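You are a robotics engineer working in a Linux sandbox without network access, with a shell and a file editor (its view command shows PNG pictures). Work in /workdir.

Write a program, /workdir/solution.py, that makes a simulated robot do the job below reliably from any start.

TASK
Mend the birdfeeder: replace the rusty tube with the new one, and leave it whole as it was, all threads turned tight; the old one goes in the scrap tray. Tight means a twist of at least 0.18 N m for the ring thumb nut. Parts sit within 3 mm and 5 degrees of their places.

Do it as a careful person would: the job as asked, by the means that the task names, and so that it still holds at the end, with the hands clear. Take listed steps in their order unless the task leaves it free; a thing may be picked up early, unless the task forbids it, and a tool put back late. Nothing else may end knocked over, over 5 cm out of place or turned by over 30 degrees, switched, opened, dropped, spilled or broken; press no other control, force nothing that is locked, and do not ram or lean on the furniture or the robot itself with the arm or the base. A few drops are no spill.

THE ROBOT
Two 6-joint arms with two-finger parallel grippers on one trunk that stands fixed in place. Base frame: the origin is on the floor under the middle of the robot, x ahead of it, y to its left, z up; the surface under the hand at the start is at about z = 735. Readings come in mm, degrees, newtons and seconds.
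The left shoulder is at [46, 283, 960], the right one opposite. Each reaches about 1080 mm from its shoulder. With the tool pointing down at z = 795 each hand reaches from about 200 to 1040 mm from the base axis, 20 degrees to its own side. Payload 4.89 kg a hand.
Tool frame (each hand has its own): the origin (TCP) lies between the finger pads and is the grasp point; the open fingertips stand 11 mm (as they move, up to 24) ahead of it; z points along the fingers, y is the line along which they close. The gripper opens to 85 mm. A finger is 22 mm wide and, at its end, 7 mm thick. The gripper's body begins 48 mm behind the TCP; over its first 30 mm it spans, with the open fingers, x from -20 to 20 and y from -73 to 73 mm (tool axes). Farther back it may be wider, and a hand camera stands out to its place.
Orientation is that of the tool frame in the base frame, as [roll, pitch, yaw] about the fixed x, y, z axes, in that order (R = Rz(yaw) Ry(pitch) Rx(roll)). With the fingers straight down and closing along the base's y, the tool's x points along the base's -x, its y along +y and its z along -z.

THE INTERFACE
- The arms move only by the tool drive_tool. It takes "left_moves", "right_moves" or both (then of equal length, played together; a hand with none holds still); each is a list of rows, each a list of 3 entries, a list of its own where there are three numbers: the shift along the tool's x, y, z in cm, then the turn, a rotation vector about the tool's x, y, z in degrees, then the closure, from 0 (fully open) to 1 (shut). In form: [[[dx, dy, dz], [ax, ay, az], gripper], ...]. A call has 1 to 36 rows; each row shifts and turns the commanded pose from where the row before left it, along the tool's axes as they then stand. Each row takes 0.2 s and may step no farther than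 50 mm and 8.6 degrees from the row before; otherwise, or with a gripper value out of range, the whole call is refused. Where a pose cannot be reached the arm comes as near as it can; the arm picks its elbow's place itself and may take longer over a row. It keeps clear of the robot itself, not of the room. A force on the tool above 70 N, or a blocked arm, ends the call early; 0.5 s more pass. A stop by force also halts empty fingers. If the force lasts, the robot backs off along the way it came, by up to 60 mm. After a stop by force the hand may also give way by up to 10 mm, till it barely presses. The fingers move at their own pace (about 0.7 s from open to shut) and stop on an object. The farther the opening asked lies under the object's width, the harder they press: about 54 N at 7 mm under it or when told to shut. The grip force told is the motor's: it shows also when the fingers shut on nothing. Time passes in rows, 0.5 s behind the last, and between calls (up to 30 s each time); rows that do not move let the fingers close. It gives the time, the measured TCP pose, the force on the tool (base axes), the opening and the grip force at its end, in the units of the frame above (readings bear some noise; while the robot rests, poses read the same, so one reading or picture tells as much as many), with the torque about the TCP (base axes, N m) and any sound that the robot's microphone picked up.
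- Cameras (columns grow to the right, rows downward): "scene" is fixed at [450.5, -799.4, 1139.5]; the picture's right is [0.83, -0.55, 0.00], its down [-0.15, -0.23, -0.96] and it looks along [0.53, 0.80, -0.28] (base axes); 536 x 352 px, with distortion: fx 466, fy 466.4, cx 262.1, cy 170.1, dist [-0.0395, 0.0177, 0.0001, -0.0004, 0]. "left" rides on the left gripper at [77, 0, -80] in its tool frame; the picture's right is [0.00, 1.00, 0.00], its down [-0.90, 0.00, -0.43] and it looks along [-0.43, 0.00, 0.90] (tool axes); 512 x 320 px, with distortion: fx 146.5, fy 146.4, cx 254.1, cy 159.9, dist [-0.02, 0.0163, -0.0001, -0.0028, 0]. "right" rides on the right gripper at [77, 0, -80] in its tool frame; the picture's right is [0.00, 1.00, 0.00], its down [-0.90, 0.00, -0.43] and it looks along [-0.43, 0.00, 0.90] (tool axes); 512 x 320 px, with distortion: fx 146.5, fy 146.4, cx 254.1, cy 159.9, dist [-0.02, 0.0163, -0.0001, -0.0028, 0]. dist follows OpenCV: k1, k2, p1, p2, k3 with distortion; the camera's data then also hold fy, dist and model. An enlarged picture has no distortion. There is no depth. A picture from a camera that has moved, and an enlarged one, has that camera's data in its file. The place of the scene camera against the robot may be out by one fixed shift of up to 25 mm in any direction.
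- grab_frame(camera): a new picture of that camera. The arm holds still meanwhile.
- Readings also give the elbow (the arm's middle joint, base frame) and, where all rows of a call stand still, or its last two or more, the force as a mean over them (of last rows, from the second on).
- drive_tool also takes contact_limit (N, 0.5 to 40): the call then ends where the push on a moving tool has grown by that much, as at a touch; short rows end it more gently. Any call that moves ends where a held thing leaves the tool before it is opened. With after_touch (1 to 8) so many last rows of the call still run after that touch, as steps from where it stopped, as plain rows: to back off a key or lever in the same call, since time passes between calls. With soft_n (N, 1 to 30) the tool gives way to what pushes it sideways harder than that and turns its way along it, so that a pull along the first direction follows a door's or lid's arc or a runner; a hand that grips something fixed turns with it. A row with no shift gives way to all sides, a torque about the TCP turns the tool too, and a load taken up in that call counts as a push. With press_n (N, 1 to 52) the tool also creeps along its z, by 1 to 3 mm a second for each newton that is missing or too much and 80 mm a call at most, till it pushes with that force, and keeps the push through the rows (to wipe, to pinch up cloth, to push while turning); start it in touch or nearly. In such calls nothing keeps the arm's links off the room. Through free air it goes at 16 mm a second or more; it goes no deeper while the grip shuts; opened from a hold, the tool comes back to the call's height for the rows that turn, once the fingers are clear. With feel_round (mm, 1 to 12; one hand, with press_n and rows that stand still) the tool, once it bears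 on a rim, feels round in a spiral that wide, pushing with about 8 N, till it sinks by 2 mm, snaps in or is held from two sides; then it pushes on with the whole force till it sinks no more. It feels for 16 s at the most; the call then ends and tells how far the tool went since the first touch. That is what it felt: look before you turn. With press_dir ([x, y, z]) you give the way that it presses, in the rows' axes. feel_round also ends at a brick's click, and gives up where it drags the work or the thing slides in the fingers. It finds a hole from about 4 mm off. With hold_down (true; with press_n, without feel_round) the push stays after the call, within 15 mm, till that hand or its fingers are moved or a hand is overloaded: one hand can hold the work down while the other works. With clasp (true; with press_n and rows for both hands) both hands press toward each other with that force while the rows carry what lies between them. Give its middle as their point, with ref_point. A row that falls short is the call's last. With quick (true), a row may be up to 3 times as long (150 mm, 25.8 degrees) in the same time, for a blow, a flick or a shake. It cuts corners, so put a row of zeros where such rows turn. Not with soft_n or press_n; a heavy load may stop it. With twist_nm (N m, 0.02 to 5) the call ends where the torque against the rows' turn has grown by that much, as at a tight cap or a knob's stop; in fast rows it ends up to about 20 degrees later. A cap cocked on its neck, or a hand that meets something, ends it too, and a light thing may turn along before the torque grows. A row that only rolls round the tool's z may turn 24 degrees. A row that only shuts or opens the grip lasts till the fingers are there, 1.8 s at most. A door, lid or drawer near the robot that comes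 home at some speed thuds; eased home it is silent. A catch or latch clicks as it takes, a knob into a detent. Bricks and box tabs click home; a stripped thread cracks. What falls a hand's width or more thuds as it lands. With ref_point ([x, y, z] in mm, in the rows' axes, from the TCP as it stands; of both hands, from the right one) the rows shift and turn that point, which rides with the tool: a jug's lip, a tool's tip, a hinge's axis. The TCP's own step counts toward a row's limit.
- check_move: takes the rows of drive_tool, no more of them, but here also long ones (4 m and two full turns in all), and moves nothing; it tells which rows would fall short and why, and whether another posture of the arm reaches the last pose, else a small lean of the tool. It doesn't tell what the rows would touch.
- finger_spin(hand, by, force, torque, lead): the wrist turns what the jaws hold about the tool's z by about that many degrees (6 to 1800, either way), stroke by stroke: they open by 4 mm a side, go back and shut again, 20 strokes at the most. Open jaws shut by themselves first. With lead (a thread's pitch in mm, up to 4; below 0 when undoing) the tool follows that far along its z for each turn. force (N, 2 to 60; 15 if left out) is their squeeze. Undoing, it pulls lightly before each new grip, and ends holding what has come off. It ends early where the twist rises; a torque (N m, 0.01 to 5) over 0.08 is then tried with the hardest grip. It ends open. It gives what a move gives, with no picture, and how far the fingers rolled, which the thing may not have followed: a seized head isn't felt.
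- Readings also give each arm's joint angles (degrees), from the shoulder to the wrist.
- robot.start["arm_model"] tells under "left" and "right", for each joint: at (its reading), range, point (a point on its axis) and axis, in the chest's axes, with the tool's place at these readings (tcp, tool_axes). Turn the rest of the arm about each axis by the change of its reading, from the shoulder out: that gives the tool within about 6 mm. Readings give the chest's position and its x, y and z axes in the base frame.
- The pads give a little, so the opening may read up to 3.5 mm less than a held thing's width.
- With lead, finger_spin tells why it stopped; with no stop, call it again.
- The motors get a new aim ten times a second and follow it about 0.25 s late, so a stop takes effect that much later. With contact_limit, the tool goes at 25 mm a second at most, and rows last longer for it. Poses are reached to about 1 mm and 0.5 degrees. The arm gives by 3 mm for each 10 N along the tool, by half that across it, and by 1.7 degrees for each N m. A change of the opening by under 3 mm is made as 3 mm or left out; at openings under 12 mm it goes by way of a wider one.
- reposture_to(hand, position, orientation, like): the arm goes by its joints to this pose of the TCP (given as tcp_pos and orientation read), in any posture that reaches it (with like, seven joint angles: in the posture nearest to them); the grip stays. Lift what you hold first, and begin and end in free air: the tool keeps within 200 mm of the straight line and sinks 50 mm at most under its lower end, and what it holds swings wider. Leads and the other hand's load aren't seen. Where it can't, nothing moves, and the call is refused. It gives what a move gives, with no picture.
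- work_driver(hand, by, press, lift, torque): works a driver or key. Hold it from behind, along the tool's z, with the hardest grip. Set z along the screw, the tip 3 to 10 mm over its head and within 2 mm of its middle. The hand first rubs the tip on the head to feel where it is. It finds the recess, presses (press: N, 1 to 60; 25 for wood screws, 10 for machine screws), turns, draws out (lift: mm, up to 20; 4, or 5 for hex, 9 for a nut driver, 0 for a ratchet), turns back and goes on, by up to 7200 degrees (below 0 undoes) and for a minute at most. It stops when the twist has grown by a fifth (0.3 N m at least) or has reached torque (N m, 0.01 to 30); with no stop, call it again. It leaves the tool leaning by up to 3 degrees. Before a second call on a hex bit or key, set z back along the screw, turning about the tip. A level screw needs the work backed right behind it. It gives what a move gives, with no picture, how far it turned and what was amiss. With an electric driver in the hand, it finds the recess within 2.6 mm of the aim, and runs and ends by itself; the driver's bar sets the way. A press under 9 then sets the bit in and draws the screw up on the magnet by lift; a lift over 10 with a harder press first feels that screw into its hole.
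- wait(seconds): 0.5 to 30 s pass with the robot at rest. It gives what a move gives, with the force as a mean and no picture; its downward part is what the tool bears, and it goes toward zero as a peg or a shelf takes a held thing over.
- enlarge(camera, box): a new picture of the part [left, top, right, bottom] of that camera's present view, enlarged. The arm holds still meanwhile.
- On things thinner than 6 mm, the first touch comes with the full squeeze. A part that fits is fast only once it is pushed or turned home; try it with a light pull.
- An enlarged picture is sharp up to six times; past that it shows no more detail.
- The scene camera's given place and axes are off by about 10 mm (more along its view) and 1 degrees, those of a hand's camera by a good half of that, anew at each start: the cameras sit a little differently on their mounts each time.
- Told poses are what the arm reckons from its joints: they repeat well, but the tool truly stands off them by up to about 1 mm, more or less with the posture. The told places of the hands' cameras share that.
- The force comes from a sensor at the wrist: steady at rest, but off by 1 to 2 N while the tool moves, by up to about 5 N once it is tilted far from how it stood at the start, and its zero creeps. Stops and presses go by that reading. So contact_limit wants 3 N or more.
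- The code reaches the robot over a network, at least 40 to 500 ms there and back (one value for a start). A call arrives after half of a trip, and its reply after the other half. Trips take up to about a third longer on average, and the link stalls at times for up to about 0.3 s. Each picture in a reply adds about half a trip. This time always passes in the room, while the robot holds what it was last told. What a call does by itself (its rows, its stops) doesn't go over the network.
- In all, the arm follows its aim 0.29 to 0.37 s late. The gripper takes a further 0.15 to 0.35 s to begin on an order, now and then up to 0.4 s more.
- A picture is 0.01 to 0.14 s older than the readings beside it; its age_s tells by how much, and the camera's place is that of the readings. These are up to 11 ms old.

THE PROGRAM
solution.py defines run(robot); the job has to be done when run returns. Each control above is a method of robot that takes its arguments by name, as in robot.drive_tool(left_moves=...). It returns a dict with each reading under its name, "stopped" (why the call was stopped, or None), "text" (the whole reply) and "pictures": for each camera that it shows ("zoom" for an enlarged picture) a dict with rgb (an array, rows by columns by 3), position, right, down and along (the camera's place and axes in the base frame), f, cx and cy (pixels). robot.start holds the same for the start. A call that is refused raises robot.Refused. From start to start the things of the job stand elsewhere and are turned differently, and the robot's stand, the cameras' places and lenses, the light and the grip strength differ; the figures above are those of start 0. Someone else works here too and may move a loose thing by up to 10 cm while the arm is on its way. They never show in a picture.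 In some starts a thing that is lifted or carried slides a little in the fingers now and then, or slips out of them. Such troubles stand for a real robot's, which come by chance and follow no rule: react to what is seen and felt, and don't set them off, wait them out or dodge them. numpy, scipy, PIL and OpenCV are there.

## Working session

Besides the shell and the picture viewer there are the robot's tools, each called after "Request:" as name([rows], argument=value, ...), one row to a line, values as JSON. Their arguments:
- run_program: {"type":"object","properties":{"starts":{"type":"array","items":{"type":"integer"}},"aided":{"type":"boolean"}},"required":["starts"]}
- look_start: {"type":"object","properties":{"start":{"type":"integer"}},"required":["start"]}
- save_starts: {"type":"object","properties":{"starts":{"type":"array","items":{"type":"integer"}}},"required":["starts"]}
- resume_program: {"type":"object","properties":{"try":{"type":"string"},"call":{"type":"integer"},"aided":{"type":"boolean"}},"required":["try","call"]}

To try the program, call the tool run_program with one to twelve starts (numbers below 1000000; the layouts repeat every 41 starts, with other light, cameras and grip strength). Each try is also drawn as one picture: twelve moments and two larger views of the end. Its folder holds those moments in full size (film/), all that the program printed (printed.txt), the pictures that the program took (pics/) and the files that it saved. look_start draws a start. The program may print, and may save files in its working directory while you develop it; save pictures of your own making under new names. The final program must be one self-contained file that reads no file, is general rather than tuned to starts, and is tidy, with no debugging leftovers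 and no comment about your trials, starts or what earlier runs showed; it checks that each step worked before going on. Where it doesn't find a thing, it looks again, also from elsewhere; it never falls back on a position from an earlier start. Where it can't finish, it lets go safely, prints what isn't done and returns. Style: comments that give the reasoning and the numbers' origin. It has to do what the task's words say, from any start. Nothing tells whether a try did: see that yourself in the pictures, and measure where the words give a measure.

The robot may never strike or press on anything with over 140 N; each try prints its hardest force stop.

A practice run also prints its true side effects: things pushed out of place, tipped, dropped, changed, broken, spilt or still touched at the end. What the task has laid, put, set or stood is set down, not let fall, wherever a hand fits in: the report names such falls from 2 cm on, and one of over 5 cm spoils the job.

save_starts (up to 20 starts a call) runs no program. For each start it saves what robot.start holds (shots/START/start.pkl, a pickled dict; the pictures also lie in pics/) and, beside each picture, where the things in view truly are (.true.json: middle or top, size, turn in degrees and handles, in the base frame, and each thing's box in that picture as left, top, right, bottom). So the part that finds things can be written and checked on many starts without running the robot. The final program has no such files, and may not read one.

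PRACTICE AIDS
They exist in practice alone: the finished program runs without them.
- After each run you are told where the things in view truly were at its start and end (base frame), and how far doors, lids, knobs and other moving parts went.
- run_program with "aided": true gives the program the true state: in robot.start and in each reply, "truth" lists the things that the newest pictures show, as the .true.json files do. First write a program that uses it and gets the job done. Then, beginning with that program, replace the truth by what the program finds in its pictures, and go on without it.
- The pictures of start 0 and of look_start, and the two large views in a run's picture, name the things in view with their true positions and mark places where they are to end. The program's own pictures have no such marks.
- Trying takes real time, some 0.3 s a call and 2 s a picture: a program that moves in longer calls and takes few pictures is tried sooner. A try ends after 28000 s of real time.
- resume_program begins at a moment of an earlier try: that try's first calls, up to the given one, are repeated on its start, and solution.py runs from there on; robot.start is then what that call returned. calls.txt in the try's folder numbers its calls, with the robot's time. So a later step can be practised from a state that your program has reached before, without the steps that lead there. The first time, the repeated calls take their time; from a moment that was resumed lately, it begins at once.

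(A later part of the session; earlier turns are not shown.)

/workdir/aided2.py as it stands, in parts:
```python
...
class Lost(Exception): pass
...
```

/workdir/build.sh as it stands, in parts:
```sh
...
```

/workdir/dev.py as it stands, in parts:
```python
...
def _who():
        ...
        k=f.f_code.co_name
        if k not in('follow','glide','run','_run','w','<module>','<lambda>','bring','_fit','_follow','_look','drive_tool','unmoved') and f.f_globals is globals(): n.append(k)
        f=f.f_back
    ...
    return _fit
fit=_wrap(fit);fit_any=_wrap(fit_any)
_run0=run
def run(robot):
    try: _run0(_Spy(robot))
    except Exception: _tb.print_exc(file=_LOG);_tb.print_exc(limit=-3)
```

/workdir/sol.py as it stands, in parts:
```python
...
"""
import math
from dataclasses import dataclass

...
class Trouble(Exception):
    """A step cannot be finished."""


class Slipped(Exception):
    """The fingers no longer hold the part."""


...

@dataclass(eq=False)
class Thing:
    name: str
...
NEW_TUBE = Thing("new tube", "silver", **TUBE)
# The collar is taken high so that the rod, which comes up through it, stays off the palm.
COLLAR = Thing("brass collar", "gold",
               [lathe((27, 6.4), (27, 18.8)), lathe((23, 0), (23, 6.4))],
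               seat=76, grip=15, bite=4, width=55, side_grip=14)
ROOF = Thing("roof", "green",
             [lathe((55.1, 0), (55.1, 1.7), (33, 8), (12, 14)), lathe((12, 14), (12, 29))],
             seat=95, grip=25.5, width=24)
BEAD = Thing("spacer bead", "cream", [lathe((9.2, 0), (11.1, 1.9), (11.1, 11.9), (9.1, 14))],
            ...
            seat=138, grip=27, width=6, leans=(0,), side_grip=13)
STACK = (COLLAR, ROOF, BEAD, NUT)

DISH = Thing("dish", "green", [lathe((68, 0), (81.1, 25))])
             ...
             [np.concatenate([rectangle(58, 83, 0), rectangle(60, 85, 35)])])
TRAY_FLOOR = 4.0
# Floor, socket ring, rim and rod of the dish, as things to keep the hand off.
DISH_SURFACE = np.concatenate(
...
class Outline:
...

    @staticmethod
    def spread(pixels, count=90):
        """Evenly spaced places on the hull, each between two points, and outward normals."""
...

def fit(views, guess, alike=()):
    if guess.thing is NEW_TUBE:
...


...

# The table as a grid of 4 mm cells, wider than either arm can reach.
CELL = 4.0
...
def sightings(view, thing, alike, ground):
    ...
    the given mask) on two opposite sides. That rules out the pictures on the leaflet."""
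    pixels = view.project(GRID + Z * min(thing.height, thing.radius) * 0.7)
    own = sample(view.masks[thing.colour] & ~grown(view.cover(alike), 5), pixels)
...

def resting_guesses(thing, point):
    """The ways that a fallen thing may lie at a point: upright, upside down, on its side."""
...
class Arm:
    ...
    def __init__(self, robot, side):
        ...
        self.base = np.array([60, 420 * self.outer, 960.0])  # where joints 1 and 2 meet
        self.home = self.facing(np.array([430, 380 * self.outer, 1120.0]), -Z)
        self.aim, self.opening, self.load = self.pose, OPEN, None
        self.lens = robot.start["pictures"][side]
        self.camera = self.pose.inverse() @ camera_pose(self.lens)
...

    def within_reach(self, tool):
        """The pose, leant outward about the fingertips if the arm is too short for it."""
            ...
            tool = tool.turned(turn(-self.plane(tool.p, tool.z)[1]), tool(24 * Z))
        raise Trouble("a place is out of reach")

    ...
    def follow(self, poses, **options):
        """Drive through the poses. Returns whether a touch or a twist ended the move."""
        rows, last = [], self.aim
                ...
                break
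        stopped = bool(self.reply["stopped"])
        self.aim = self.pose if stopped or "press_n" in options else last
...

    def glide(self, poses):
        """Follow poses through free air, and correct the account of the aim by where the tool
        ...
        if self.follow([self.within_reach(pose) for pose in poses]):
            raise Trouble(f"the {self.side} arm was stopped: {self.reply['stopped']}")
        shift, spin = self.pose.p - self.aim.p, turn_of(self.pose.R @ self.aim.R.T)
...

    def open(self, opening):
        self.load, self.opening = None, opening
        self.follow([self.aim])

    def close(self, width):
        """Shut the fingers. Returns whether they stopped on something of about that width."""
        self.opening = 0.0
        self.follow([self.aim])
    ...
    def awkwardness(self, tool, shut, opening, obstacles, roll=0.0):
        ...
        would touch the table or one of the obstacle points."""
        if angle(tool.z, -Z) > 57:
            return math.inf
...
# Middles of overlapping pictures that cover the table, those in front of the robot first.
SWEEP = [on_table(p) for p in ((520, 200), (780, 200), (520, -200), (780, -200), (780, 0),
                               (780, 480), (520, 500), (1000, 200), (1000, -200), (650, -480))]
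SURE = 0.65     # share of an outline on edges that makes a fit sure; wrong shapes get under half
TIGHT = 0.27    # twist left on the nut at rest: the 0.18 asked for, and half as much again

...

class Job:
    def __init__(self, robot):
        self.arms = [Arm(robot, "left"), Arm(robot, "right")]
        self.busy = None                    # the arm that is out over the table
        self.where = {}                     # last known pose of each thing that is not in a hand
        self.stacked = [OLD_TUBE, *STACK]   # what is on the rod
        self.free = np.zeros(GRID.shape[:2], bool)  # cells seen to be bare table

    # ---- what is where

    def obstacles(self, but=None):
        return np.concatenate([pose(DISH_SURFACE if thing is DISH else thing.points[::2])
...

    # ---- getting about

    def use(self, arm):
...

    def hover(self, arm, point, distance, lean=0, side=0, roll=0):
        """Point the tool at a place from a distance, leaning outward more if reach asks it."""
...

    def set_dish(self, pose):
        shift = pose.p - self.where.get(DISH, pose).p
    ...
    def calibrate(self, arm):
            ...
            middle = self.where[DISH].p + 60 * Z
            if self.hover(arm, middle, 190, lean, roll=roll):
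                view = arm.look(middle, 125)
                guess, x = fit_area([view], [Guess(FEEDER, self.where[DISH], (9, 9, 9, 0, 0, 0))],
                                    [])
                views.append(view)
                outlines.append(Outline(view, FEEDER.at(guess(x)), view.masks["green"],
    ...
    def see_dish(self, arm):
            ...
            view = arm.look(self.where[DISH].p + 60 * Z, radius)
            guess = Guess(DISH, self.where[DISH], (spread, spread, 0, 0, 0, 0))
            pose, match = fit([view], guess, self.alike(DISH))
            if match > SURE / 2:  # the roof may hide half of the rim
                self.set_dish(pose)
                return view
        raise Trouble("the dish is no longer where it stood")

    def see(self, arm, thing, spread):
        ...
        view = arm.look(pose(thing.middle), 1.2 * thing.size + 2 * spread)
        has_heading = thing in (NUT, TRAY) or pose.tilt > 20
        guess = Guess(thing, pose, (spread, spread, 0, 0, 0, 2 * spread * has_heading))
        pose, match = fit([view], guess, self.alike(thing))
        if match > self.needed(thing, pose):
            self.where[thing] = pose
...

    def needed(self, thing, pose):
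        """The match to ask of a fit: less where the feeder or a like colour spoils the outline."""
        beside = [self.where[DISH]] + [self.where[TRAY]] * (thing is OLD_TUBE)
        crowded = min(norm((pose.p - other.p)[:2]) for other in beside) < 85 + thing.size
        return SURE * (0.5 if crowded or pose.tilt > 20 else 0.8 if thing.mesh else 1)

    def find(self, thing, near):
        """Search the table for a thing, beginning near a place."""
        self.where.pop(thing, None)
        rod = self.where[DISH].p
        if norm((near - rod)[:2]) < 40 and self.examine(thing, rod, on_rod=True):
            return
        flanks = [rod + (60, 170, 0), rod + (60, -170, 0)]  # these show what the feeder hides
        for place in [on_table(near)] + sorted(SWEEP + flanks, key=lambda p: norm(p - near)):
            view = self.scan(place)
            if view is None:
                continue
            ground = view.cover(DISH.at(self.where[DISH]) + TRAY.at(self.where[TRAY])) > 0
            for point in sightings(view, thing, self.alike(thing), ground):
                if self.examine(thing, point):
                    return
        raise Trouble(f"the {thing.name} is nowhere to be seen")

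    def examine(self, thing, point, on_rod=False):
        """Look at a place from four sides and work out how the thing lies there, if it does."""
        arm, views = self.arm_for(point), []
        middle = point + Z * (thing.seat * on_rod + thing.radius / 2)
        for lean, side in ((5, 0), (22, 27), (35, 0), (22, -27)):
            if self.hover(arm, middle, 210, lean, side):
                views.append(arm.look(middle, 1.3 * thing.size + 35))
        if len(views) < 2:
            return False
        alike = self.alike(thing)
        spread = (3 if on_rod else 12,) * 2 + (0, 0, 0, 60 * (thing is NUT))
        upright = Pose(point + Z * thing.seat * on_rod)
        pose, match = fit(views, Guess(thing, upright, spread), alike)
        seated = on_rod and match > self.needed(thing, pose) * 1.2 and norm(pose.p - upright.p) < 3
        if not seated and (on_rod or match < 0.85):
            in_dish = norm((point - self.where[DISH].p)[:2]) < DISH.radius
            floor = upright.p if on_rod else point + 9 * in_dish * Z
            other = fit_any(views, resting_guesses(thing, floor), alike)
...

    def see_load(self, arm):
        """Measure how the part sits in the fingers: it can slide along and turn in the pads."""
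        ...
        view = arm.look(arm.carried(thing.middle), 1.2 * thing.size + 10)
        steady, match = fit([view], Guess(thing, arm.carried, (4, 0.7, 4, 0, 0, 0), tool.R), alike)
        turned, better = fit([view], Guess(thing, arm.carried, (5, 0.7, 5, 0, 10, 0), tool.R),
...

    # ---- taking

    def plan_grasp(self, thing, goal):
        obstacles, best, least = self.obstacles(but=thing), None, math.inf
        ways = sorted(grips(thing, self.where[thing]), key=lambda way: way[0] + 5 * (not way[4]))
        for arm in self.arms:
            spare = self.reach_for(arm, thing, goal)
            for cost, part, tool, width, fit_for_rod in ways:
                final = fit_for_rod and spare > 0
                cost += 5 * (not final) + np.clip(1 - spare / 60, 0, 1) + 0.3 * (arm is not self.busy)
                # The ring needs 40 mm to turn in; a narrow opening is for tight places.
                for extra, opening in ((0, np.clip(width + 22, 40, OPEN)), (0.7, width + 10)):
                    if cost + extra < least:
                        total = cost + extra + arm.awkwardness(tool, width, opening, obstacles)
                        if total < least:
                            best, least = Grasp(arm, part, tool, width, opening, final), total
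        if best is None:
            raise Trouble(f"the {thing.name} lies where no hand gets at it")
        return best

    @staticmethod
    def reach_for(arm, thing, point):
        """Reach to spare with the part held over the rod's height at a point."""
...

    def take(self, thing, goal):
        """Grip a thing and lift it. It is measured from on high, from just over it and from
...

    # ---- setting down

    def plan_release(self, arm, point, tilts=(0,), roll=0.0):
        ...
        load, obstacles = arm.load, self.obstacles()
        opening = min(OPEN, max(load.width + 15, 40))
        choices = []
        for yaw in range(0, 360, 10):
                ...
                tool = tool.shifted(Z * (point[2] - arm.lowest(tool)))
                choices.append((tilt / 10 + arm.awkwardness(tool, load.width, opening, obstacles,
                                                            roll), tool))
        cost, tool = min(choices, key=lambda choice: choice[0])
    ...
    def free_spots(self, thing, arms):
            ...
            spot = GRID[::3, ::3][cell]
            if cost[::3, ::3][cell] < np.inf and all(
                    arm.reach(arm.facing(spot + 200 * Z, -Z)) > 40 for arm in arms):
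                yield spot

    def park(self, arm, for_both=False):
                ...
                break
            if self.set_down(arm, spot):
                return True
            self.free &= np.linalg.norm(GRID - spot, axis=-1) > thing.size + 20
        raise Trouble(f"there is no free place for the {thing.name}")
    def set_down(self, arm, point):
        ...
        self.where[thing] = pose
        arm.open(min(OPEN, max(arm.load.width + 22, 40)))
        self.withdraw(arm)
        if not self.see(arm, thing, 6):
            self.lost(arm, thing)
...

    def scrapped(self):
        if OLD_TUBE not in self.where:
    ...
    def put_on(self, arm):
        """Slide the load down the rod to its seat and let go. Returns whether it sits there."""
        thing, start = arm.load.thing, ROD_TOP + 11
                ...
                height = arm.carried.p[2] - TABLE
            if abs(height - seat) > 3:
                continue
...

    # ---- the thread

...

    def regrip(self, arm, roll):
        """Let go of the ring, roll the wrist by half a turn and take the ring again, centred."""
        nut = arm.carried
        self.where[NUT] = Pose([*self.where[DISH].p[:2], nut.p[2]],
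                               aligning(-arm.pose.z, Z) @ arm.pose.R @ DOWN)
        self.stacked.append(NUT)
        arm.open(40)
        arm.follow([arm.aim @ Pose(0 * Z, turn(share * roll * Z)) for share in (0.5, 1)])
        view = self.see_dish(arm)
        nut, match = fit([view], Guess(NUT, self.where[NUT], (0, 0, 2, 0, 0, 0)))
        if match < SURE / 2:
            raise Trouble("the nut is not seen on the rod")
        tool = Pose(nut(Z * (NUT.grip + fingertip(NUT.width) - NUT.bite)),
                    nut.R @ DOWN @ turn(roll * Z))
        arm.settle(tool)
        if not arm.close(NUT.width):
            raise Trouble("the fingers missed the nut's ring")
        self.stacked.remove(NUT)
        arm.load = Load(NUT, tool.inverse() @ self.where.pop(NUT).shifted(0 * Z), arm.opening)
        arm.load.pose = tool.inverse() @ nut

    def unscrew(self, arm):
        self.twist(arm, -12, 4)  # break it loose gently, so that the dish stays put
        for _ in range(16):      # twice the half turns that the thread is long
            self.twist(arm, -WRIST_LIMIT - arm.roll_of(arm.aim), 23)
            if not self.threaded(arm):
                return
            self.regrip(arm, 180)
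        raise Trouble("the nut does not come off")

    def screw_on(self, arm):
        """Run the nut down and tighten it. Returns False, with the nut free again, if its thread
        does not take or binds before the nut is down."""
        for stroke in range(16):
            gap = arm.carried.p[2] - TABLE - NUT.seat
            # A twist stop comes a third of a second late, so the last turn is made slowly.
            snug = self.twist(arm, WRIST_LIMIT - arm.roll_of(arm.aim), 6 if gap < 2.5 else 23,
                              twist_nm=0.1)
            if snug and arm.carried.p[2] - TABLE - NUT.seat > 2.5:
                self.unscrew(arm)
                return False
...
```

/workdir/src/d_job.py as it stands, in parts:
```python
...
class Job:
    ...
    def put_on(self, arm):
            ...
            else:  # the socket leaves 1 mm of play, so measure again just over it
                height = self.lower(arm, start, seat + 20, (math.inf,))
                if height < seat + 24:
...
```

```bash
cd /workdir; cp -r src src_v1; python - <<'E'
import re
def sub(f,a,b,n=1):
    s=open(f).read(); assert s.count(a)>=1,(f,a); assert n==0 or s.count(a)==n,(f,a,s.count(a)); open(f,'w').write(s.replace(a,b))
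def between(f,a,b,new):
    s=open(f).read(); i=s.index(a); j=s.index(b,i) if b else len(s); open(f,'w').write(s[:i]+new+s[j:])
A,B,C,D=['src/'+n for n in('a_head.py','b_vision.py','c_arm.py','d_job.py')]
sub(A,'''    """A step cannot be finished."""


class Slipped(Exception):
    """The fingers no longer hold the part."""
''','''    """The job cannot go on."""


class Setback(Trouble):
    """A move went wrong: the part has to be looked for and taken anew."""
''')
sub(A,'''# The collar is taken high so that the rod, which comes up through it, stays off the palm.
COLLAR = Thing("brass collar", "gold",
               [lathe((27, 6.4), (27, 18.8)), lathe((23, 0), (23, 6.4))],
               seat=76, grip=15, bite=4, width=55, side_grip=14)''','''# Collar, roof and bead are taken as deep as can be: the fingertips end 1 to 2 mm over the
# tube's rim, the roof's slope and the roof's knob.
COLLAR = Thing("brass collar", "gold",
               [lathe((27, 6.4), (27, 18.8)), lathe((23, 0), (23, 6.4))],
               seat=76, grip=14, bite=6, width=55, side_grip=14)''')
sub(A,'seat=95, grip=25.5, width=24)','seat=95, grip=23.5, width=24)')
sub(A,'STACK = (COLLAR, ROOF, BEAD, NUT)\n','WHOLE = [NEW_TUBE, COLLAR, ROOF, BEAD, NUT]\n')

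between(B,'def fit(views, guess, alike=()):','# The table as a grid','''def fit(views, guesses, alike):
    """The best pose near any of the guesses, and how well it matches. The area finds a thing
    from farther off; straight from the first guess, neighbours do not mislead."""
    guess, x = fit_area(views, guesses, alike)
    first, start = guesses[0], np.zeros(guesses[0].count)
    if guess.thing is NEW_TUBE:
        fits = fit_hoops(views, guess, x, 0.3), fit_hoops(views, first, start, 0.8)
    else:
        fits = fit_edges(views, guess, x), fit_edges(views, first, start)
    return max(fits, key=lambda found: found[1])


''')
sub(B,'pixels = view.project(GRID + Z * min(thing.height, thing.radius) * 0.7)','pixels = view.project(GRID + thing.middle)')
between(B,'def resting_guesses(thing, point):',None,'''def shifted_guesses(thing, pose, spread):
    """The thing as it stood or lay, but shifted on its floor and perhaps turned on it."""
    has_heading = thing in (NUT, TRAY) or 20 < pose.tilt < 160
    headings = (0, 60, 120) if thing is NUT and spread > 8 else (0,)
    return [Guess(thing, pose.turned(turn(heading * Z), pose(thing.middle)),
                  (spread, spread, 0, 0, 0, 2 * spread * has_heading)) for heading in headings]


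def fallen_guesses(thing, point):
    """The ways that a thing may lie on a floor at a point: on its side or upside down."""
    ways = [] if thing.reversible else [turn(180 * X)]
    if thing is not ROOF:
        ways += [turn(heading * Z) @ turn(90 * X)
                 for heading in range(0, 180 if thing.reversible else 360, 45)]
    if thing is NUT:  # it cannot stand on its ring, but the ring may lie flat or on edge
        ways = ways[1:] + [way @ turn(90 * Z) for way in ways[1:]]
    poses = [Pose(point - way @ thing.middle, way) for way in ways]
    return [shifted_guesses(thing, pose.shifted(Z * (point[2] - pose(thing.points)[:, 2].min())),
                            8)[0] for pose in poses]
''')

sub(C,'np.array([430, 380 * self.outer, 1120.0])','np.array([420, 300 * self.outer, 1120.0])')
sub(C,'''        self.aim, self.opening, self.load = self.pose, OPEN, None
''','''        self.room = 450.0   # how far out the forearm may swing: for now, as far as at home
        self.aim, self.opening, self.load = self.pose, OPEN, None
''')
sub(C,'''    def within_reach(self, tool):''','''    def cramped(self, tool):
        """Whether the forearm would swing out farther than there is known to be room."""
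        forearm = self.forearm_end(tool) + 133.5 * self.outer * self.plane(tool.p, tool.z)[1]
        return forearm[1] * self.outer > self.room

    def within_reach(self, tool):''')
sub(C,'raise Trouble("a place is out of reach")','raise Setback("a place is out of reach")')
sub(C,'"""Drive through the poses. Returns whether a touch or a twist ended the move."""','"""Drive through the poses. Returns why the move was stopped, if it was."""')
between(C,'        stopped = bool(self.reply["stopped"])','    def glide(','''        stopped = self.reply["stopped"]
        self.aim = self.pose if stopped or "press_n" in options else last
        if self.load and (self.reading("gripper_force") < 8
                          or abs(self.reading("width") - self.load.width) > 3.5):
            name = self.load.thing.name
            self.release()
            raise Setback(f"the {name} slipped from the fingers")
        return stopped

''')
sub(C,'''raise Trouble(f"the {self.side} arm was stopped''','''raise Setback(f"the {self.side} arm was stopped''')
sub(C,'''    def open(self, opening):
        self.load, self.opening = None, opening
        self.follow([self.aim])
''','''    def open(self, opening):
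        self.load, self.opening = None, opening
        self.follow([self.aim])

    def release(self):
        self.open(roomy(self.load.width))
''')
sub(C,'''@dataclass
class Load:''','''def roomy(width):
    """An opening that leaves 11 mm on each side of a part, and the nut's ring room to turn."""
    return min(OPEN, max(width + 22, 40))


@dataclass
class Load:''')
sub(C,'''        if angle(tool.z, -Z) > 57:''','''        if angle(tool.z, -Z) > 57 or self.cramped(tool):''')

sub(D,'''SWEEP = [on_table(p) for p in ((520, 200), (780, 200), (520, -200), (780, -200), (780, 0),
                               (780, 480), (520, 500), (1000, 200), (1000, -200), (650, -480))]''','''SWEEP = [on_table(p) for p in ((520, 200), (780, 200), (780, -200), (520, -200), (780, 0),
                               (780, 420), (520, 420), (1000, 200), (1000, -200), (650, -420))]
HIGH = 310.0    # at this height the fingers clear the tallest thing, the 265 mm leaflet''')
sub(D,'TIGHT = 0.27    # twist left on the nut at rest: the 0.18 asked for, and half as much again','TIGHT = 0.28    # the twist of 0.18 that is asked for, and half as much again to be sure')
between(D,'class Job:','    # ---- what is where','''class Job:
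    def __init__(self, robot):
        self.arms = [Arm(robot, "left"), Arm(robot, "right")]
        self.busy = None                        # the arm that is out over the table
        self.where = {}                         # poses of the things that are not in a hand
        self.stacked = [OLD_TUBE, *WHOLE[1:]]   # what sits on the rod, from the bottom up
        self.tight = False                      # whether the nut has been tightened anew
        self.free = np.zeros(GRID.shape[:2], bool)  # cells seen to be bare table
        self.balked = []                        # tool poses at which the fingers met something

''')
sub(D,'''    # ---- getting about
''','''    def off_rod(self, pose):
        return norm((pose.p - self.where[DISH].p)[:2])

    def strays(self):
        """Parts that lie loose in the dish or on its rim."""
        return [thing for thing in (OLD_TUBE, *WHOLE)
                if thing in self.where and thing not in self.stacked
                and self.off_rod(self.where[thing].shifted(self.where[thing].R @ thing.middle))
                < DISH.radius]

    # ---- getting about
''')
between(D,'    def hover(self','    def set_dish(','''    def hover(self, arm, point, height, lean=0, side=0, roll=0):
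        """Point the tool at a place from a height over it, leaning outward more if reach asks
        it. Returns whether there is such a pose."""
        outward, sideways = arm.plane(point, -Z)
        for lean in range(lean, 56, 3):
            z = turn(side * outward) @ turn(-lean * sideways) @ -Z
            tool = arm.facing(point + height * z / z[2], z, roll)
            if arm.reach(tool) > 15 and not arm.cramped(tool):
                self.travel(arm, tool)
                return True
        return False

    # ---- finding things

    def survey(self):
        """Map the bare table, and find the feeder and the tray."""
        for arm in self.arms:
            arm.move(arm.home)
            self.map_table(arm.look(on_table(arm.home.p), math.inf))
        found = {}
        for count, place in enumerate(SWEEP):
            if count >= 4 and len(found) == 2:
                break
            view = self.scan(place)
            for thing in (FEEDER, TRAY) if view else ():
                for point in sightings(view, thing, [], False):
                    pose, match = fit([view], shifted_guesses(thing, Pose(point), 20), [])
                    # The cameras are not calibrated yet, so half a match will do.
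                    if match > found.get(thing, (None, SURE / 2))[1]:
                        found[thing] = pose, match
        if len(found) < 2:
            raise Trouble("the feeder or the scrap tray is nowhere to be seen")
        self.where[TRAY] = found[TRAY][0]
        self.set_dish(found[FEEDER][0])

    def map_table(self, view):
        """Note the bare table in a view. A wall may stand where it ends, so the forearms (40 mm
        in radius) stay 60 mm inside its width."""
        self.free |= sample(view.masks["table"], view.project(GRID)) > 0.5
        width = GRID[0, self.free.sum(0) * CELL > 80, 1]
        for arm in self.arms:
            arm.room = np.max(width * arm.outer - 60, initial=arm.room)

    def scan(self, place):
        """A wide picture of a place, taken from over everything on the table."""
        arm = self.arm_for(place)
        if not self.hover(arm, place, HIGH):
            return None
        view = arm.look(place, 200)
        self.map_table(view)
        return view

''')
sub(D,'if self.hover(arm, middle, 190, lean, roll=roll):','if self.hover(arm, middle, 185, lean, roll=roll):')
sub(D,'''                guess, x = fit_area([view], [Guess(FEEDER, self.where[DISH], (9, 9, 9, 0, 0, 0))],
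                                    [])
''','''                guess = Guess(FEEDER, self.where[DISH], (9, 9, 9, 0, 0, 0))
                _, x = fit_area([view], [guess], [])
''')
between(D,'            guess = Guess(DISH, self.where[DISH], (spread','            if match > SURE / 2:  # the roof','''            pose, match = fit([view], shifted_guesses(DISH, self.where[DISH], spread),
                              self.alike(DISH))
''')
sub(D,'raise Trouble("the dish is no longer where it stood")','raise Setback("the dish is not seen where it stood")')
between(D,'        has_heading = thing in (NUT, TRAY) or pose.tilt > 20','        if match > self.needed(thing, pose):','''        pose, match = fit([view], shifted_guesses(thing, pose, spread), self.alike(thing))
''')
between(D,'    def needed(self','    def see_load(','''    def needed(self, thing, pose):
        """The match to ask of a fit: less where dish or tray hide the thing or have its colour."""
        crowded = any(norm((pose.p - self.where[other].p)[:2]) < other.radius + thing.size
                      for other in (DISH, TRAY) if other is not thing)
        return SURE * (0.5 if crowded and thing not in self.stacked else 0.8 if thing.mesh else 1)

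    def find(self, thing, near):
        """Search the table for a thing, beginning near a place."""
        self.where.pop(thing, None)
        rod = self.where[DISH].p
        if norm((near - rod)[:2]) < 40 and self.examine(thing, rod, on_rod=True):
            return
        flanks = [rod + (60, 170, 0), rod + (60, -170, 0)]  # these show what the feeder hides
        ground = DISH.at(self.where[DISH]) + TRAY.at(self.where[TRAY])
        for place in [on_table(near)] + sorted(SWEEP + flanks, key=lambda p: norm(p - near)):
            view = self.scan(place)
            if view and any(self.examine(thing, point) for point in
                            sightings(view, thing, self.alike(thing), view.cover(ground) > 0)):
                return
        raise Trouble(f"the {thing.name} is nowhere to be seen")

    def examine(self, thing, point, on_rod=False):
        """Look at a place from four sides and work out how the thing lies there, if it does."""
        arm, views, alike = self.arm_for(point), [], self.alike(thing)
        in_dish = self.off_rod(Pose(point)) < DISH.radius
        floor = on_table(point, thing.seat if on_rod else DISH_FLOOR * in_dish)
        middle = floor + thing.middle
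        for lean, side in ((5, 0), (18, 25), (32, 0), (18, -25)):
            if self.hover(arm, middle, TABLE + HIGH - middle[2], lean, side):
                views.append(arm.look(middle, 1.3 * thing.size + 35))
        if not views:
            return False
        pose, match = fit(views, shifted_guesses(thing, Pose(floor), 10), alike)
        seated = on_rod and match > 1.2 * self.needed(thing, pose) and self.off_rod(pose) < 3
        # Unless it clearly stands upright, it may lie flat, and failing that, lean on something.
        if match < 0.85 and not on_rod:
            pose, match = better((pose, match), fit(views, fallen_guesses(thing, floor), alike))
        if match < 0.85 and not seated:
            guess = Guess(thing, pose, (6, 6, 20 if on_rod else 6, 15, 15, 25 * (thing is NUT)),
                          pose.R)
            pose, match = better((pose, match), fit(views, [guess], alike))
        if match < self.needed(thing, pose):
            return False
        self.where[thing] = pose
        if seated:
            self.stacked.append(thing)
        return True

''')
between(D,'        steady, match = fit([view], Guess(thing, arm.carried','    # ---- taking','''        slid = fit([view], [Guess(thing, arm.carried, (4, 0.7, 4, 0, 0, 0), tool.R)], alike)
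        turned = fit([view], [Guess(thing, arm.carried, (5, 0.7, 5, 0, 10, 0), tool.R)], alike)
        # A turn that moves the outline by less than 1.5 mm cannot be told from none.
        shows = math.radians(angle(slid[0].z, turned[0].z)) * thing.size > 1.5
        pose, match = better(slid, turned) if shows else slid
        if match > SURE / 2:
            load.pose = tool.inverse() @ pose

''')
sub(B,'''# The table as a grid''','''def better(simple, other):
    """Of two fits, the simple one unless the other matches clearly better."""
    return other if other[1] > simple[1] + 0.05 else simple


# The table as a grid''')
sub(A,'TRAY_FLOOR = 4.0\n','DISH_FLOOR, TRAY_FLOOR = 8.0, 4.0\n')
between(D,'    def plan_grasp(','    @staticmethod\n    def reach_for','''    def plan_grasp(self, thing, goal):
        """The handiest grasp of either arm, if there is any; best one that serves for the goal."""
        obstacles, best, least = self.obstacles(but=thing), None, math.inf
        ways = sorted(grips(thing, self.where[thing]), key=lambda way: way[0] + 5 * (not way[4]))
        for arm in self.arms:
            spare = self.reach_for(arm, thing, goal)
            for cost, part, tool, width, fit_for_rod in ways:
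                final = fit_for_rod and spare > 0
                cost += 5 * (not final) + np.clip(1 - spare / 60, 0, 1)
                cost += 0.3 * (arm is not self.busy) + 2 * sum(
                    norm(tool.p - other.p) < 20 and abs(tool.R[:, 1] @ other.R[:, 1]) > 0.9
                    for other in self.balked)
                for extra, opening in ((0, roomy(width)), (0.7, width + 10)):  # for tight places
                    if cost + extra < least:
                        total = cost + extra + arm.awkwardness(tool, width, opening, obstacles)
                        if total < least:
                            best, least = Grasp(arm, part, tool, width, opening, final), total
        return best

''')
between(D,'    def take(self','    # ---- setting down','''    def take(self, thing, grasp):
        """Grip a thing and lift it. It is measured from on high, from just over it and from
        between the fingers, since it may be moved meanwhile. Returns whether it is held."""
        arm, hold = grasp.arm, grasp.part.inverse() @ grasp.tool
        self.where[thing] = grasp.part
        behind = grasp.tool.inverse()(grasp.part(thing.points))[:, 2].min()
        back = Pose(Z * (behind - fingertip(grasp.opening) - 10))  # fingertips 10 mm short of it
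        arm.opening = grasp.opening

        def unmoved(spread, slack):
            before = self.where[thing]
            if thing in self.stacked:
                self.see_dish(arm)
            if (thing is NUT or thing not in self.stacked) and not self.see(arm, thing, spread):
                raise Setback(f"the {thing.name} is not where it was")
            now = self.where[thing]
            return norm(now.p - before.p) < slack and norm(turn_of(now.R @ before.R.T)) < 3 * slack

        self.travel(arm, grasp.tool @ back)
        if not unmoved(15, 8):
            return False
        arm.move(self.where[thing] @ hold @ back)
        if not unmoved(6, 4):
            return False
        arm.settle(self.where[thing] @ hold @ back)
        if arm.probe(arm.path(self.where[thing] @ hold, 5), 6):
            self.balked.append(self.where[thing] @ hold)
            raise Setback(f"the fingers met something on their way to the {thing.name}")
        if thing not in self.stacked and not unmoved(4, 2.5):
            self.withdraw(arm)
            return False
        if not arm.close(grasp.width):
            arm.open(grasp.opening)
            self.balked.append(arm.pose)
            raise Setback(f"the fingers missed the {thing.name}")
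        # Closing centres the part between the pads and lays it flat against them.
        held = arm.pose.inverse() @ self.where[thing]
        held = held.turned(aligning(held.z, unit(held.z * (1, 0, 1))), held(thing.grip * Z))
        self.pick(arm, thing, Pose(held.p * (1, 0, 1), held.R))
        if thing is NUT and self.on_rod(arm):
            self.unscrew(arm)
        self.rise(arm)
        return True

    def pick(self, arm, thing, held):
        arm.load = Load(thing, held, arm.opening)
        self.forget(thing)

    def forget(self, thing):
        self.where.pop(thing, None)
        if thing in self.stacked:
            self.stacked.remove(thing)

    def on_rod(self, arm):
        """Whether the rod is in the load."""
        return self.off_rod(arm.carried) < 6 and arm.carried.p[2] < TABLE + ROD_TOP + 1

    def withdraw(self, arm):
        """Draw the open fingers back off whatever is between them."""
        if self.aloft(arm, arm.aim).p[2] > arm.aim.p[2]:
            arm.move(arm.aim @ Pose(-45 * Z), 20)

''')
sub(D,'''        self.where.pop(thing, None)
        rod = self.where[DISH].p''','''        self.forget(thing)
        rod = self.where[DISH].p''')
sub(D,'''        opening = min(OPEN, max(load.width + 15, 40))
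        choices''','''        choices''')
sub(D,'''                choices.append((tilt / 10 + arm.awkwardness(tool, load.width, opening, obstacles,
                                                            roll), tool))''','''                cost = arm.awkwardness(tool, load.width, roomy(load.width), obstacles, roll)
                choices.append((cost + tilt / 10, tool))''')
sub(D,'''            if cost[::3, ::3][cell] < np.inf and all(
                    arm.reach(arm.facing(spot + 200 * Z, -Z)) > 40 for arm in arms):
                yield spot''','''            tools = [(arm, arm.facing(spot + 200 * Z, -Z)) for arm in arms]
            if cost[::3, ::3][cell] < np.inf and all(arm.reach(tool) > 40 and not arm.cramped(tool)
                                                     for arm, tool in tools):
                yield spot''')
sub(D,'''            if self.set_down(arm, spot):
                return True
            self.free''','''            if self.set_down(arm, spot):
                return
            self.free''')
between(D,'        arm.open(min(OPEN, max(arm.load.width + 22, 40)))\n        self.withdraw(arm)\n        if not self.see(arm, thing, 6)','    def scrapped(','''        arm.release()
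        self.withdraw(arm)
        if not self.see(arm, thing, 6):
            raise Setback(f"the {thing.name} does not stand where it was set down")
        return True

    def scrap(self, arm):
        """Stand the old tube in the middle of the tray."""
        tool = self.plan_release(arm, self.where[TRAY].p + TRAY_FLOOR * Z)
        if tool is not None:
            self.travel(arm, tool)
            if not self.see(arm, TRAY, 10) and not self.see(arm, TRAY, 50):
                raise Trouble("the scrap tray is no longer where it stood")
            self.set_down(arm, self.where[TRAY].p + TRAY_FLOOR * Z)

''')
sub(D,'"""Slide the load down the rod to its seat and let go. Returns whether it sits there."""','"""Slide the load down the rod to its seat and let go; keep it if it will not go on."""')
between(D,'            if abs(height - seat) > 3:','    # ---- the thread','''            if abs(height - seat) < 3 and (thing is not NUT or self.screw_on(arm)):
                self.seat(arm)
                self.withdraw(arm)
                self.check_seat(arm, thing)
                self.tight = thing is NUT
                return

    def seat(self, arm):
        """Let go of the load on the rod."""
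        thing, part = arm.load.thing, arm.carried
        self.stacked.append(thing)
        self.where[thing] = Pose([*self.where[DISH].p[:2], part.p[2]], aligning(part.z, Z) @ part.R)
        arm.release()

    def check_seat(self, arm, thing):
        """The picture must show the thing on its seat, within the 3 mm that are asked."""
        self.see_dish(arm)
        seat = self.where[thing] = Pose(self.seat_of(thing).p, self.where[thing].R)
        view = arm.look(seat(thing.middle), 1.2 * thing.size + 15)
        guess = Guess(thing, seat, (0.7, 0.7, 4, 0, 0, 10 * (thing is NUT)))
        pose, match = fit([view], [guess], self.alike(thing))
        if match < SURE / 2 or norm(pose.p - seat.p) > 3:
            raise Setback(f"the {thing.name} is not seen on its seat")

''')
between(D,'    def regrip(self',None,'''    def regrip(self, arm, roll):
        """Let go of the ring, roll the wrist by half a turn or none, and take it again, centred."""
        self.seat(arm)
        nut = Pose(self.where[NUT].p, aligning(-arm.pose.z, Z) @ arm.pose.R @ DOWN)
        self.where[NUT] = nut  # the pads have laid the ring flat, so they tell its heading
        arm.follow([arm.aim @ Pose(0 * Z, turn(share * roll * Z)) for share in (0.5, 1)])
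        view = self.see_dish(arm)
        nut, match = fit([view], [Guess(NUT, self.where[NUT], (0, 0, 2, 0, 0, 0))], [])
        if match < SURE / 2:
            raise Setback("the nut is not seen on the rod")
        tool = Pose(nut(Z * (NUT.grip + fingertip(NUT.width) - NUT.bite)),
                    nut.R @ DOWN @ turn(roll * Z))
        arm.settle(tool)
        if not arm.close(NUT.width):
            arm.open(roomy(NUT.width))
            raise Setback("the fingers missed the nut's ring")
        self.pick(arm, NUT, arm.within_reach(tool).inverse() @ nut)

    def unscrew(self, arm):
        self.tight = False
        self.twist(arm, -12, 4)  # break it loose gently, so that the dish stays put
        for _ in range(16):      # twice the half turns that the thread is long
            self.twist(arm, -WRIST_LIMIT - arm.roll_of(arm.aim), 23)
            if not self.threaded(arm):
                return
            self.regrip(arm, 180)
        raise Trouble("the nut does not come off")

    def screw_on(self, arm):
        """Run the nut down and tighten it. Returns False, with the nut free again, if its thread
        does not take or binds before the nut is down."""
        for stroke in range(16):
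            gap = arm.carried.p[2] - TABLE - NUT.seat
            # A twist stop comes late in fast rows, so the last turn is made slowly.
            snug = self.twist(arm, WRIST_LIMIT - arm.roll_of(arm.aim), 6 if gap < 2.5 else 23,
                              twist_nm=0.1)
            if snug and arm.carried.p[2] - TABLE - NUT.seat > 2.5:
                self.unscrew(arm)
                return False
            if stroke == 0 and not self.threaded(arm):
                return False
            # The second tightening is the check: a tight nut resists within 5 degrees.
            if snug and self.tighten(arm, 30) and self.tighten(arm, 5):
                return True
            if arm.roll_of(arm.aim) > 30:
                self.regrip(arm, -180)
        raise Trouble("the nut does not come tight")

    def tighten(self, arm, most):
        """Turn slowly, by so many degrees at most. Returns whether the twist reached TIGHT. The
        stop goes by how much the twist grows, so it starts from a new grip, where there is none."""
        self.regrip(arm, -180 * (arm.roll_of(arm.aim) > WRIST_LIMIT - most))
        return "torque" in (self.twist(arm, most, 1, twist_nm=TIGHT) or "")

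    # ---- the whole

    def prepare(self):
        self.survey()
        # The arm that is better placed for the feeder comes last, and so stays there.
        for arm in sorted(self.arms, key=lambda arm: self.reach_for(arm, NUT, self.where[DISH].p)):
            # A second try starts from where the first has moved the feeder's place to.
            if not (self.calibrate(arm) or self.calibrate(arm)):
                raise Trouble(f"the {arm.side} camera does not show the feeder clearly")
        self.find(NEW_TUBE, self.where[DISH].p + 200 * Y)

    def next_part(self):
        """The part that goes on the rod next; None if something has to come off first."""
        count = len(self.stacked)
        return WHOLE[count] if count < len(WHOLE) and self.stacked == WHOLE[:count] else None

    def to_do(self):
        """Things to move, the most pressing first; a later one only if no hand gets at those."""
        if self.strays():  # the parts over them may have to come off to get at them
            return self.strays() + self.stacked[-1:]
        if self.stacked == WHOLE and self.tight:
            return [] if self.scrapped() else [OLD_TUBE]
        if self.next_part() is None:
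            return self.stacked[-1:]
        return [self.next_part() if self.scrapped() else OLD_TUBE]

    def bring(self, thing, grasp):
        """Move a thing on: to the tray, onto the rod if its turn has come, or to free table."""
        arm = grasp.arm
        due = thing is self.next_part() and self.scrapped() and self.strays() in ([], [thing])
        if self.take(thing, grasp):
            if grasp.final and thing is OLD_TUBE:
                self.scrap(arm)
            elif grasp.final and due:
                self.put_on(arm)
            if arm.load:  # after a poor grip, where either arm can take it properly
                self.park(arm, for_both=not grasp.final)

    def goal(self, thing):
        if thing is OLD_TUBE:
            return self.where[TRAY].p
        return self.where[DISH if thing is self.next_part() else thing].p

    def work(self):
        """Move one part at a time till all is as asked. Ten moves do it if nothing goes wrong."""
        for _ in range(60):
            things = self.to_do()
            if not things:
                if self.still_scrapped():
                    return
                continue
            plans = ((thing, self.plan_grasp(thing, self.goal(thing))) for thing in things)
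            thing, grasp = next((plan for plan in plans if plan[1]), (things[0], None))
            if grasp is None:
                raise Trouble(f"the {thing.name} lies where no hand gets at it")
            try:
                self.bring(thing, grasp)
            except Setback as setback:
                print(f"Trying again: {setback}.")
                self.recover(grasp.arm, thing)
        raise Trouble("too many moves went wrong")

    def still_scrapped(self):
        """A last look at the old tube."""
        middle = self.where[OLD_TUBE](OLD_TUBE.middle)
        arm = self.arm_for(middle)
        if not (self.hover(arm, middle, HIGH) and self.see(arm, OLD_TUBE, 10)):
            self.find(OLD_TUBE, middle)
        return self.scrapped()

    def let_go(self, arm):
        """Empty the hand without letting anything fall, and draw it back."""
        if arm.load and self.on_rod(arm):
            self.seat(arm)
        elif arm.load:
            with contextlib.suppress(Setback):
                self.park(arm)
        self.withdraw(arm)

    def recover(self, arm, thing):
        """After a setback, find the thing again, and the loose parts that it may have hit."""
        self.let_go(arm)
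        near = self.where[thing].p if thing in self.where else arm.pose(40 * Z)
        self.find(thing, near)
        for other in WHOLE:
            if other is not thing and other not in self.stacked:
                middle = self.where[other](other.middle)
                if min(norm((middle - place)[:2]) for place in (near, self.where[thing].p)) < 120:
                    looker = self.arm_for(middle)
                    if not (self.hover(looker, middle, HIGH) and self.see(looker, other, 10)):
                        self.find(other, middle)

    def undone(self):
        steps = [f"put on the {thing.name}" for count, thing in enumerate(WHOLE, 1)
                 if self.stacked[:count] != WHOLE[:count]]
        steps += ["tighten the nut"] * (not self.tight)
        return ["scrap the rusty tube"] * (not self.scrapped()) + steps


def run(robot):
    job = Job(robot)
    try:
        job.prepare()
        job.work()
        print("Done: the feeder is whole with its new tube, and the rusty one is in the tray.")
    except (Trouble, robot.Refused) as trouble:
        print(f"Stopped: {trouble}. Not done: {', '.join(job.undone())}.")
    try:
        if job.busy:
            job.let_go(job.busy)
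        job.retire()
    except (Trouble, robot.Refused) as trouble:
        print(f"The hands could not be cleared: {trouble}.")
''')
sub(A,'import math\n','import contextlib\nimport math\n')
s=open('dev.py').read()
s=s.replace("fit=_wrap(fit);fit_any=_wrap(fit_any)","fit=_wrap(fit)\n_print=print\ndef print(*a,**k):\n    if k: return _print(*a,**k)\n    _log('PRINT',*a);_print(*a)")
s=s.replace("'unmoved')","'unmoved','<genexpr>','work')")
open('dev.py','w').write(s)
E
sh build.sh dev.py; grep -n "STACK\b\|Slipped\|fit_any\|resting_guesses\|self.lost\|fit(\[view\], guess\|fit(\[view\], Guess" sol.py; awk 'length>100' sol.py; python -c "import solution"; rm -f log.txt
```

```text
            room = np.minimum(room, np.linalg.norm((GRID - pose.p)[..., :2], axis=-1) - other.radius)
            heights.append(heights[-1] - (1.5 if min(abs(heights[-1] - h) for h in slow) < 8 else 5))
```

```bash
cd /workdir; cat > ed.py <<'E'
def sub(f,a,b,n=1):
    s=open(f).read(); assert s.count(a)>=1,(f,a); assert n==0 or s.count(a)==n,(f,a,s.count(a)); open(f,'w').write(s.replace(a,b))
def between(f,a,b,new):
    s=open(f).read(); i=s.index(a); j=s.index(b,i) if b else len(s); open(f,'w').write(s[:i]+new+s[j:])
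A,B,C,D=['/workdir/src/'+n for n in('a_head.py','b_vision.py','c_arm.py','d_job.py')]
E
python - <<'E'
from ed import *
sub(D,'''        if norm((near - rod)[:2]) < 40 and self.examine(thing, rod, on_rod=True):
            return''','''        # The hand stops a third of a second after a slip, by then up to 80 mm farther on.
        if norm((near - rod)[:2]) < 100 and self.examine(thing, rod, on_rod=True):
            return''')
sub(D,'''            room = np.minimum(room, np.linalg.norm((GRID - pose.p)[..., :2], axis=-1) - other.radius)''','''            away = np.linalg.norm((GRID - pose.p)[..., :2], axis=-1)
            room = np.minimum(room, away - other.radius)''')
sub(D,'''            heights.append(heights[-1] - (1.5 if min(abs(heights[-1] - h) for h in slow) < 8 else 5))''','''            near = any(abs(heights[-1] - height) < 8 for height in slow)
            heights.append(heights[-1] - (1.5 if near else 5))''')
sub(D,'self.lower(arm, start, seat + 20, (math.inf,))','self.lower(arm, start, seat + 20, ())')
E
cat > sm.py <<'E'
import sys,glob,re,numpy as np,collections
M=collections.defaultdict(list)
for d in sorted(glob.glob(f'runs/{sys.argv[1]}_start*'),key=lambda d:int(d.split('start')[1])):
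    try: L=open(d+'/log.txt').read().split('\n')
    except FileNotFoundError: print(d,'no log');continue
    F=0;ev=[];t=0;tg=[]
    for l in L:
        m=re.match(r'\s*([\d.]+) ([lr]) (\S+)\s+n\d+ \[(.*?)\] \[(.*?)\] F \[(.*?)\] Mz (\S+) w (\S+) (\S+) j (\S+) ?(.*)',l)
        if m:
            t=float(m[1]);f=np.linalg.norm([float(x) for x in m[6].split()]);F=max(F,f)
            if f>15: ev.append(f'{t:.0f} F{f:.0f} {m[3]}')
            if m[3].startswith('put_on'): ev.append(f'{t:.0f} FEEL {m[11][:90]}')
            if 'heard' in m[11]: ev.append(f"{t:.0f} {m[11][m[11].index('heard'):][:30]}")
            if 'blocked' in m[11]: ev.append(f'{t:.0f} BLOCKED')
            if m[3].startswith('twist<tighten'): tg.append(m[10]+('' if 'torque' in m[11] else '!'))
        elif l.startswith('PRINT') and 'Done:' not in l: ev.append(f'{t:.0f} '+l[6:].replace('Trying again: ','')[:110])
        elif 'Traceback' in l: ev.append('CRASH')
        m=re.match(r'\s*FIT v\S+ (\w+)\S* (.*?) \[.*match (\S+)( err \[(.*?)\])?',l)
        if m and m[1] not in('examine','survey'):
            e=np.linalg.norm([float(x) for x in m[5].split()][:2]) if m[5] else np.nan
            M[m[1],m[2]].append((float(m[3]),e,d.split('start')[1],t))
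    print(d.split('_')[1],f'{t:.0f}s','DONE' if any('Done:' in l for l in L) else 'FAIL',f'Fmax {F:.0f}','tight',*tg,'examines',sum('FIT' in l and 'examine' in l for l in L),'|',' ; '.join(ev))
if len(sys.argv)>2:
    for k,v in sorted(M.items()):
        a=np.array([x[:2] for x in v]);i=a[:,0].argmin();j=np.nan_to_num(a[:,1]).argmax()
        print(f'{k[0]:10s} {k[1][-6:]:6s} n{len(v):3d} match p5 {np.percentile(a[:,0],5):.2f} min {a[i,0]:.2f} (s{v[i][2]} {v[i][3]:.0f}) err med {np.nanmedian(a[:,1]):.1f} max {a[j,1]:.1f} (s{v[j][2]} {v[j][3]:.0f})')
E
sh build.sh dev.py; python -c "import solution"; rm -f log.txt
```

```text
(no output)
```

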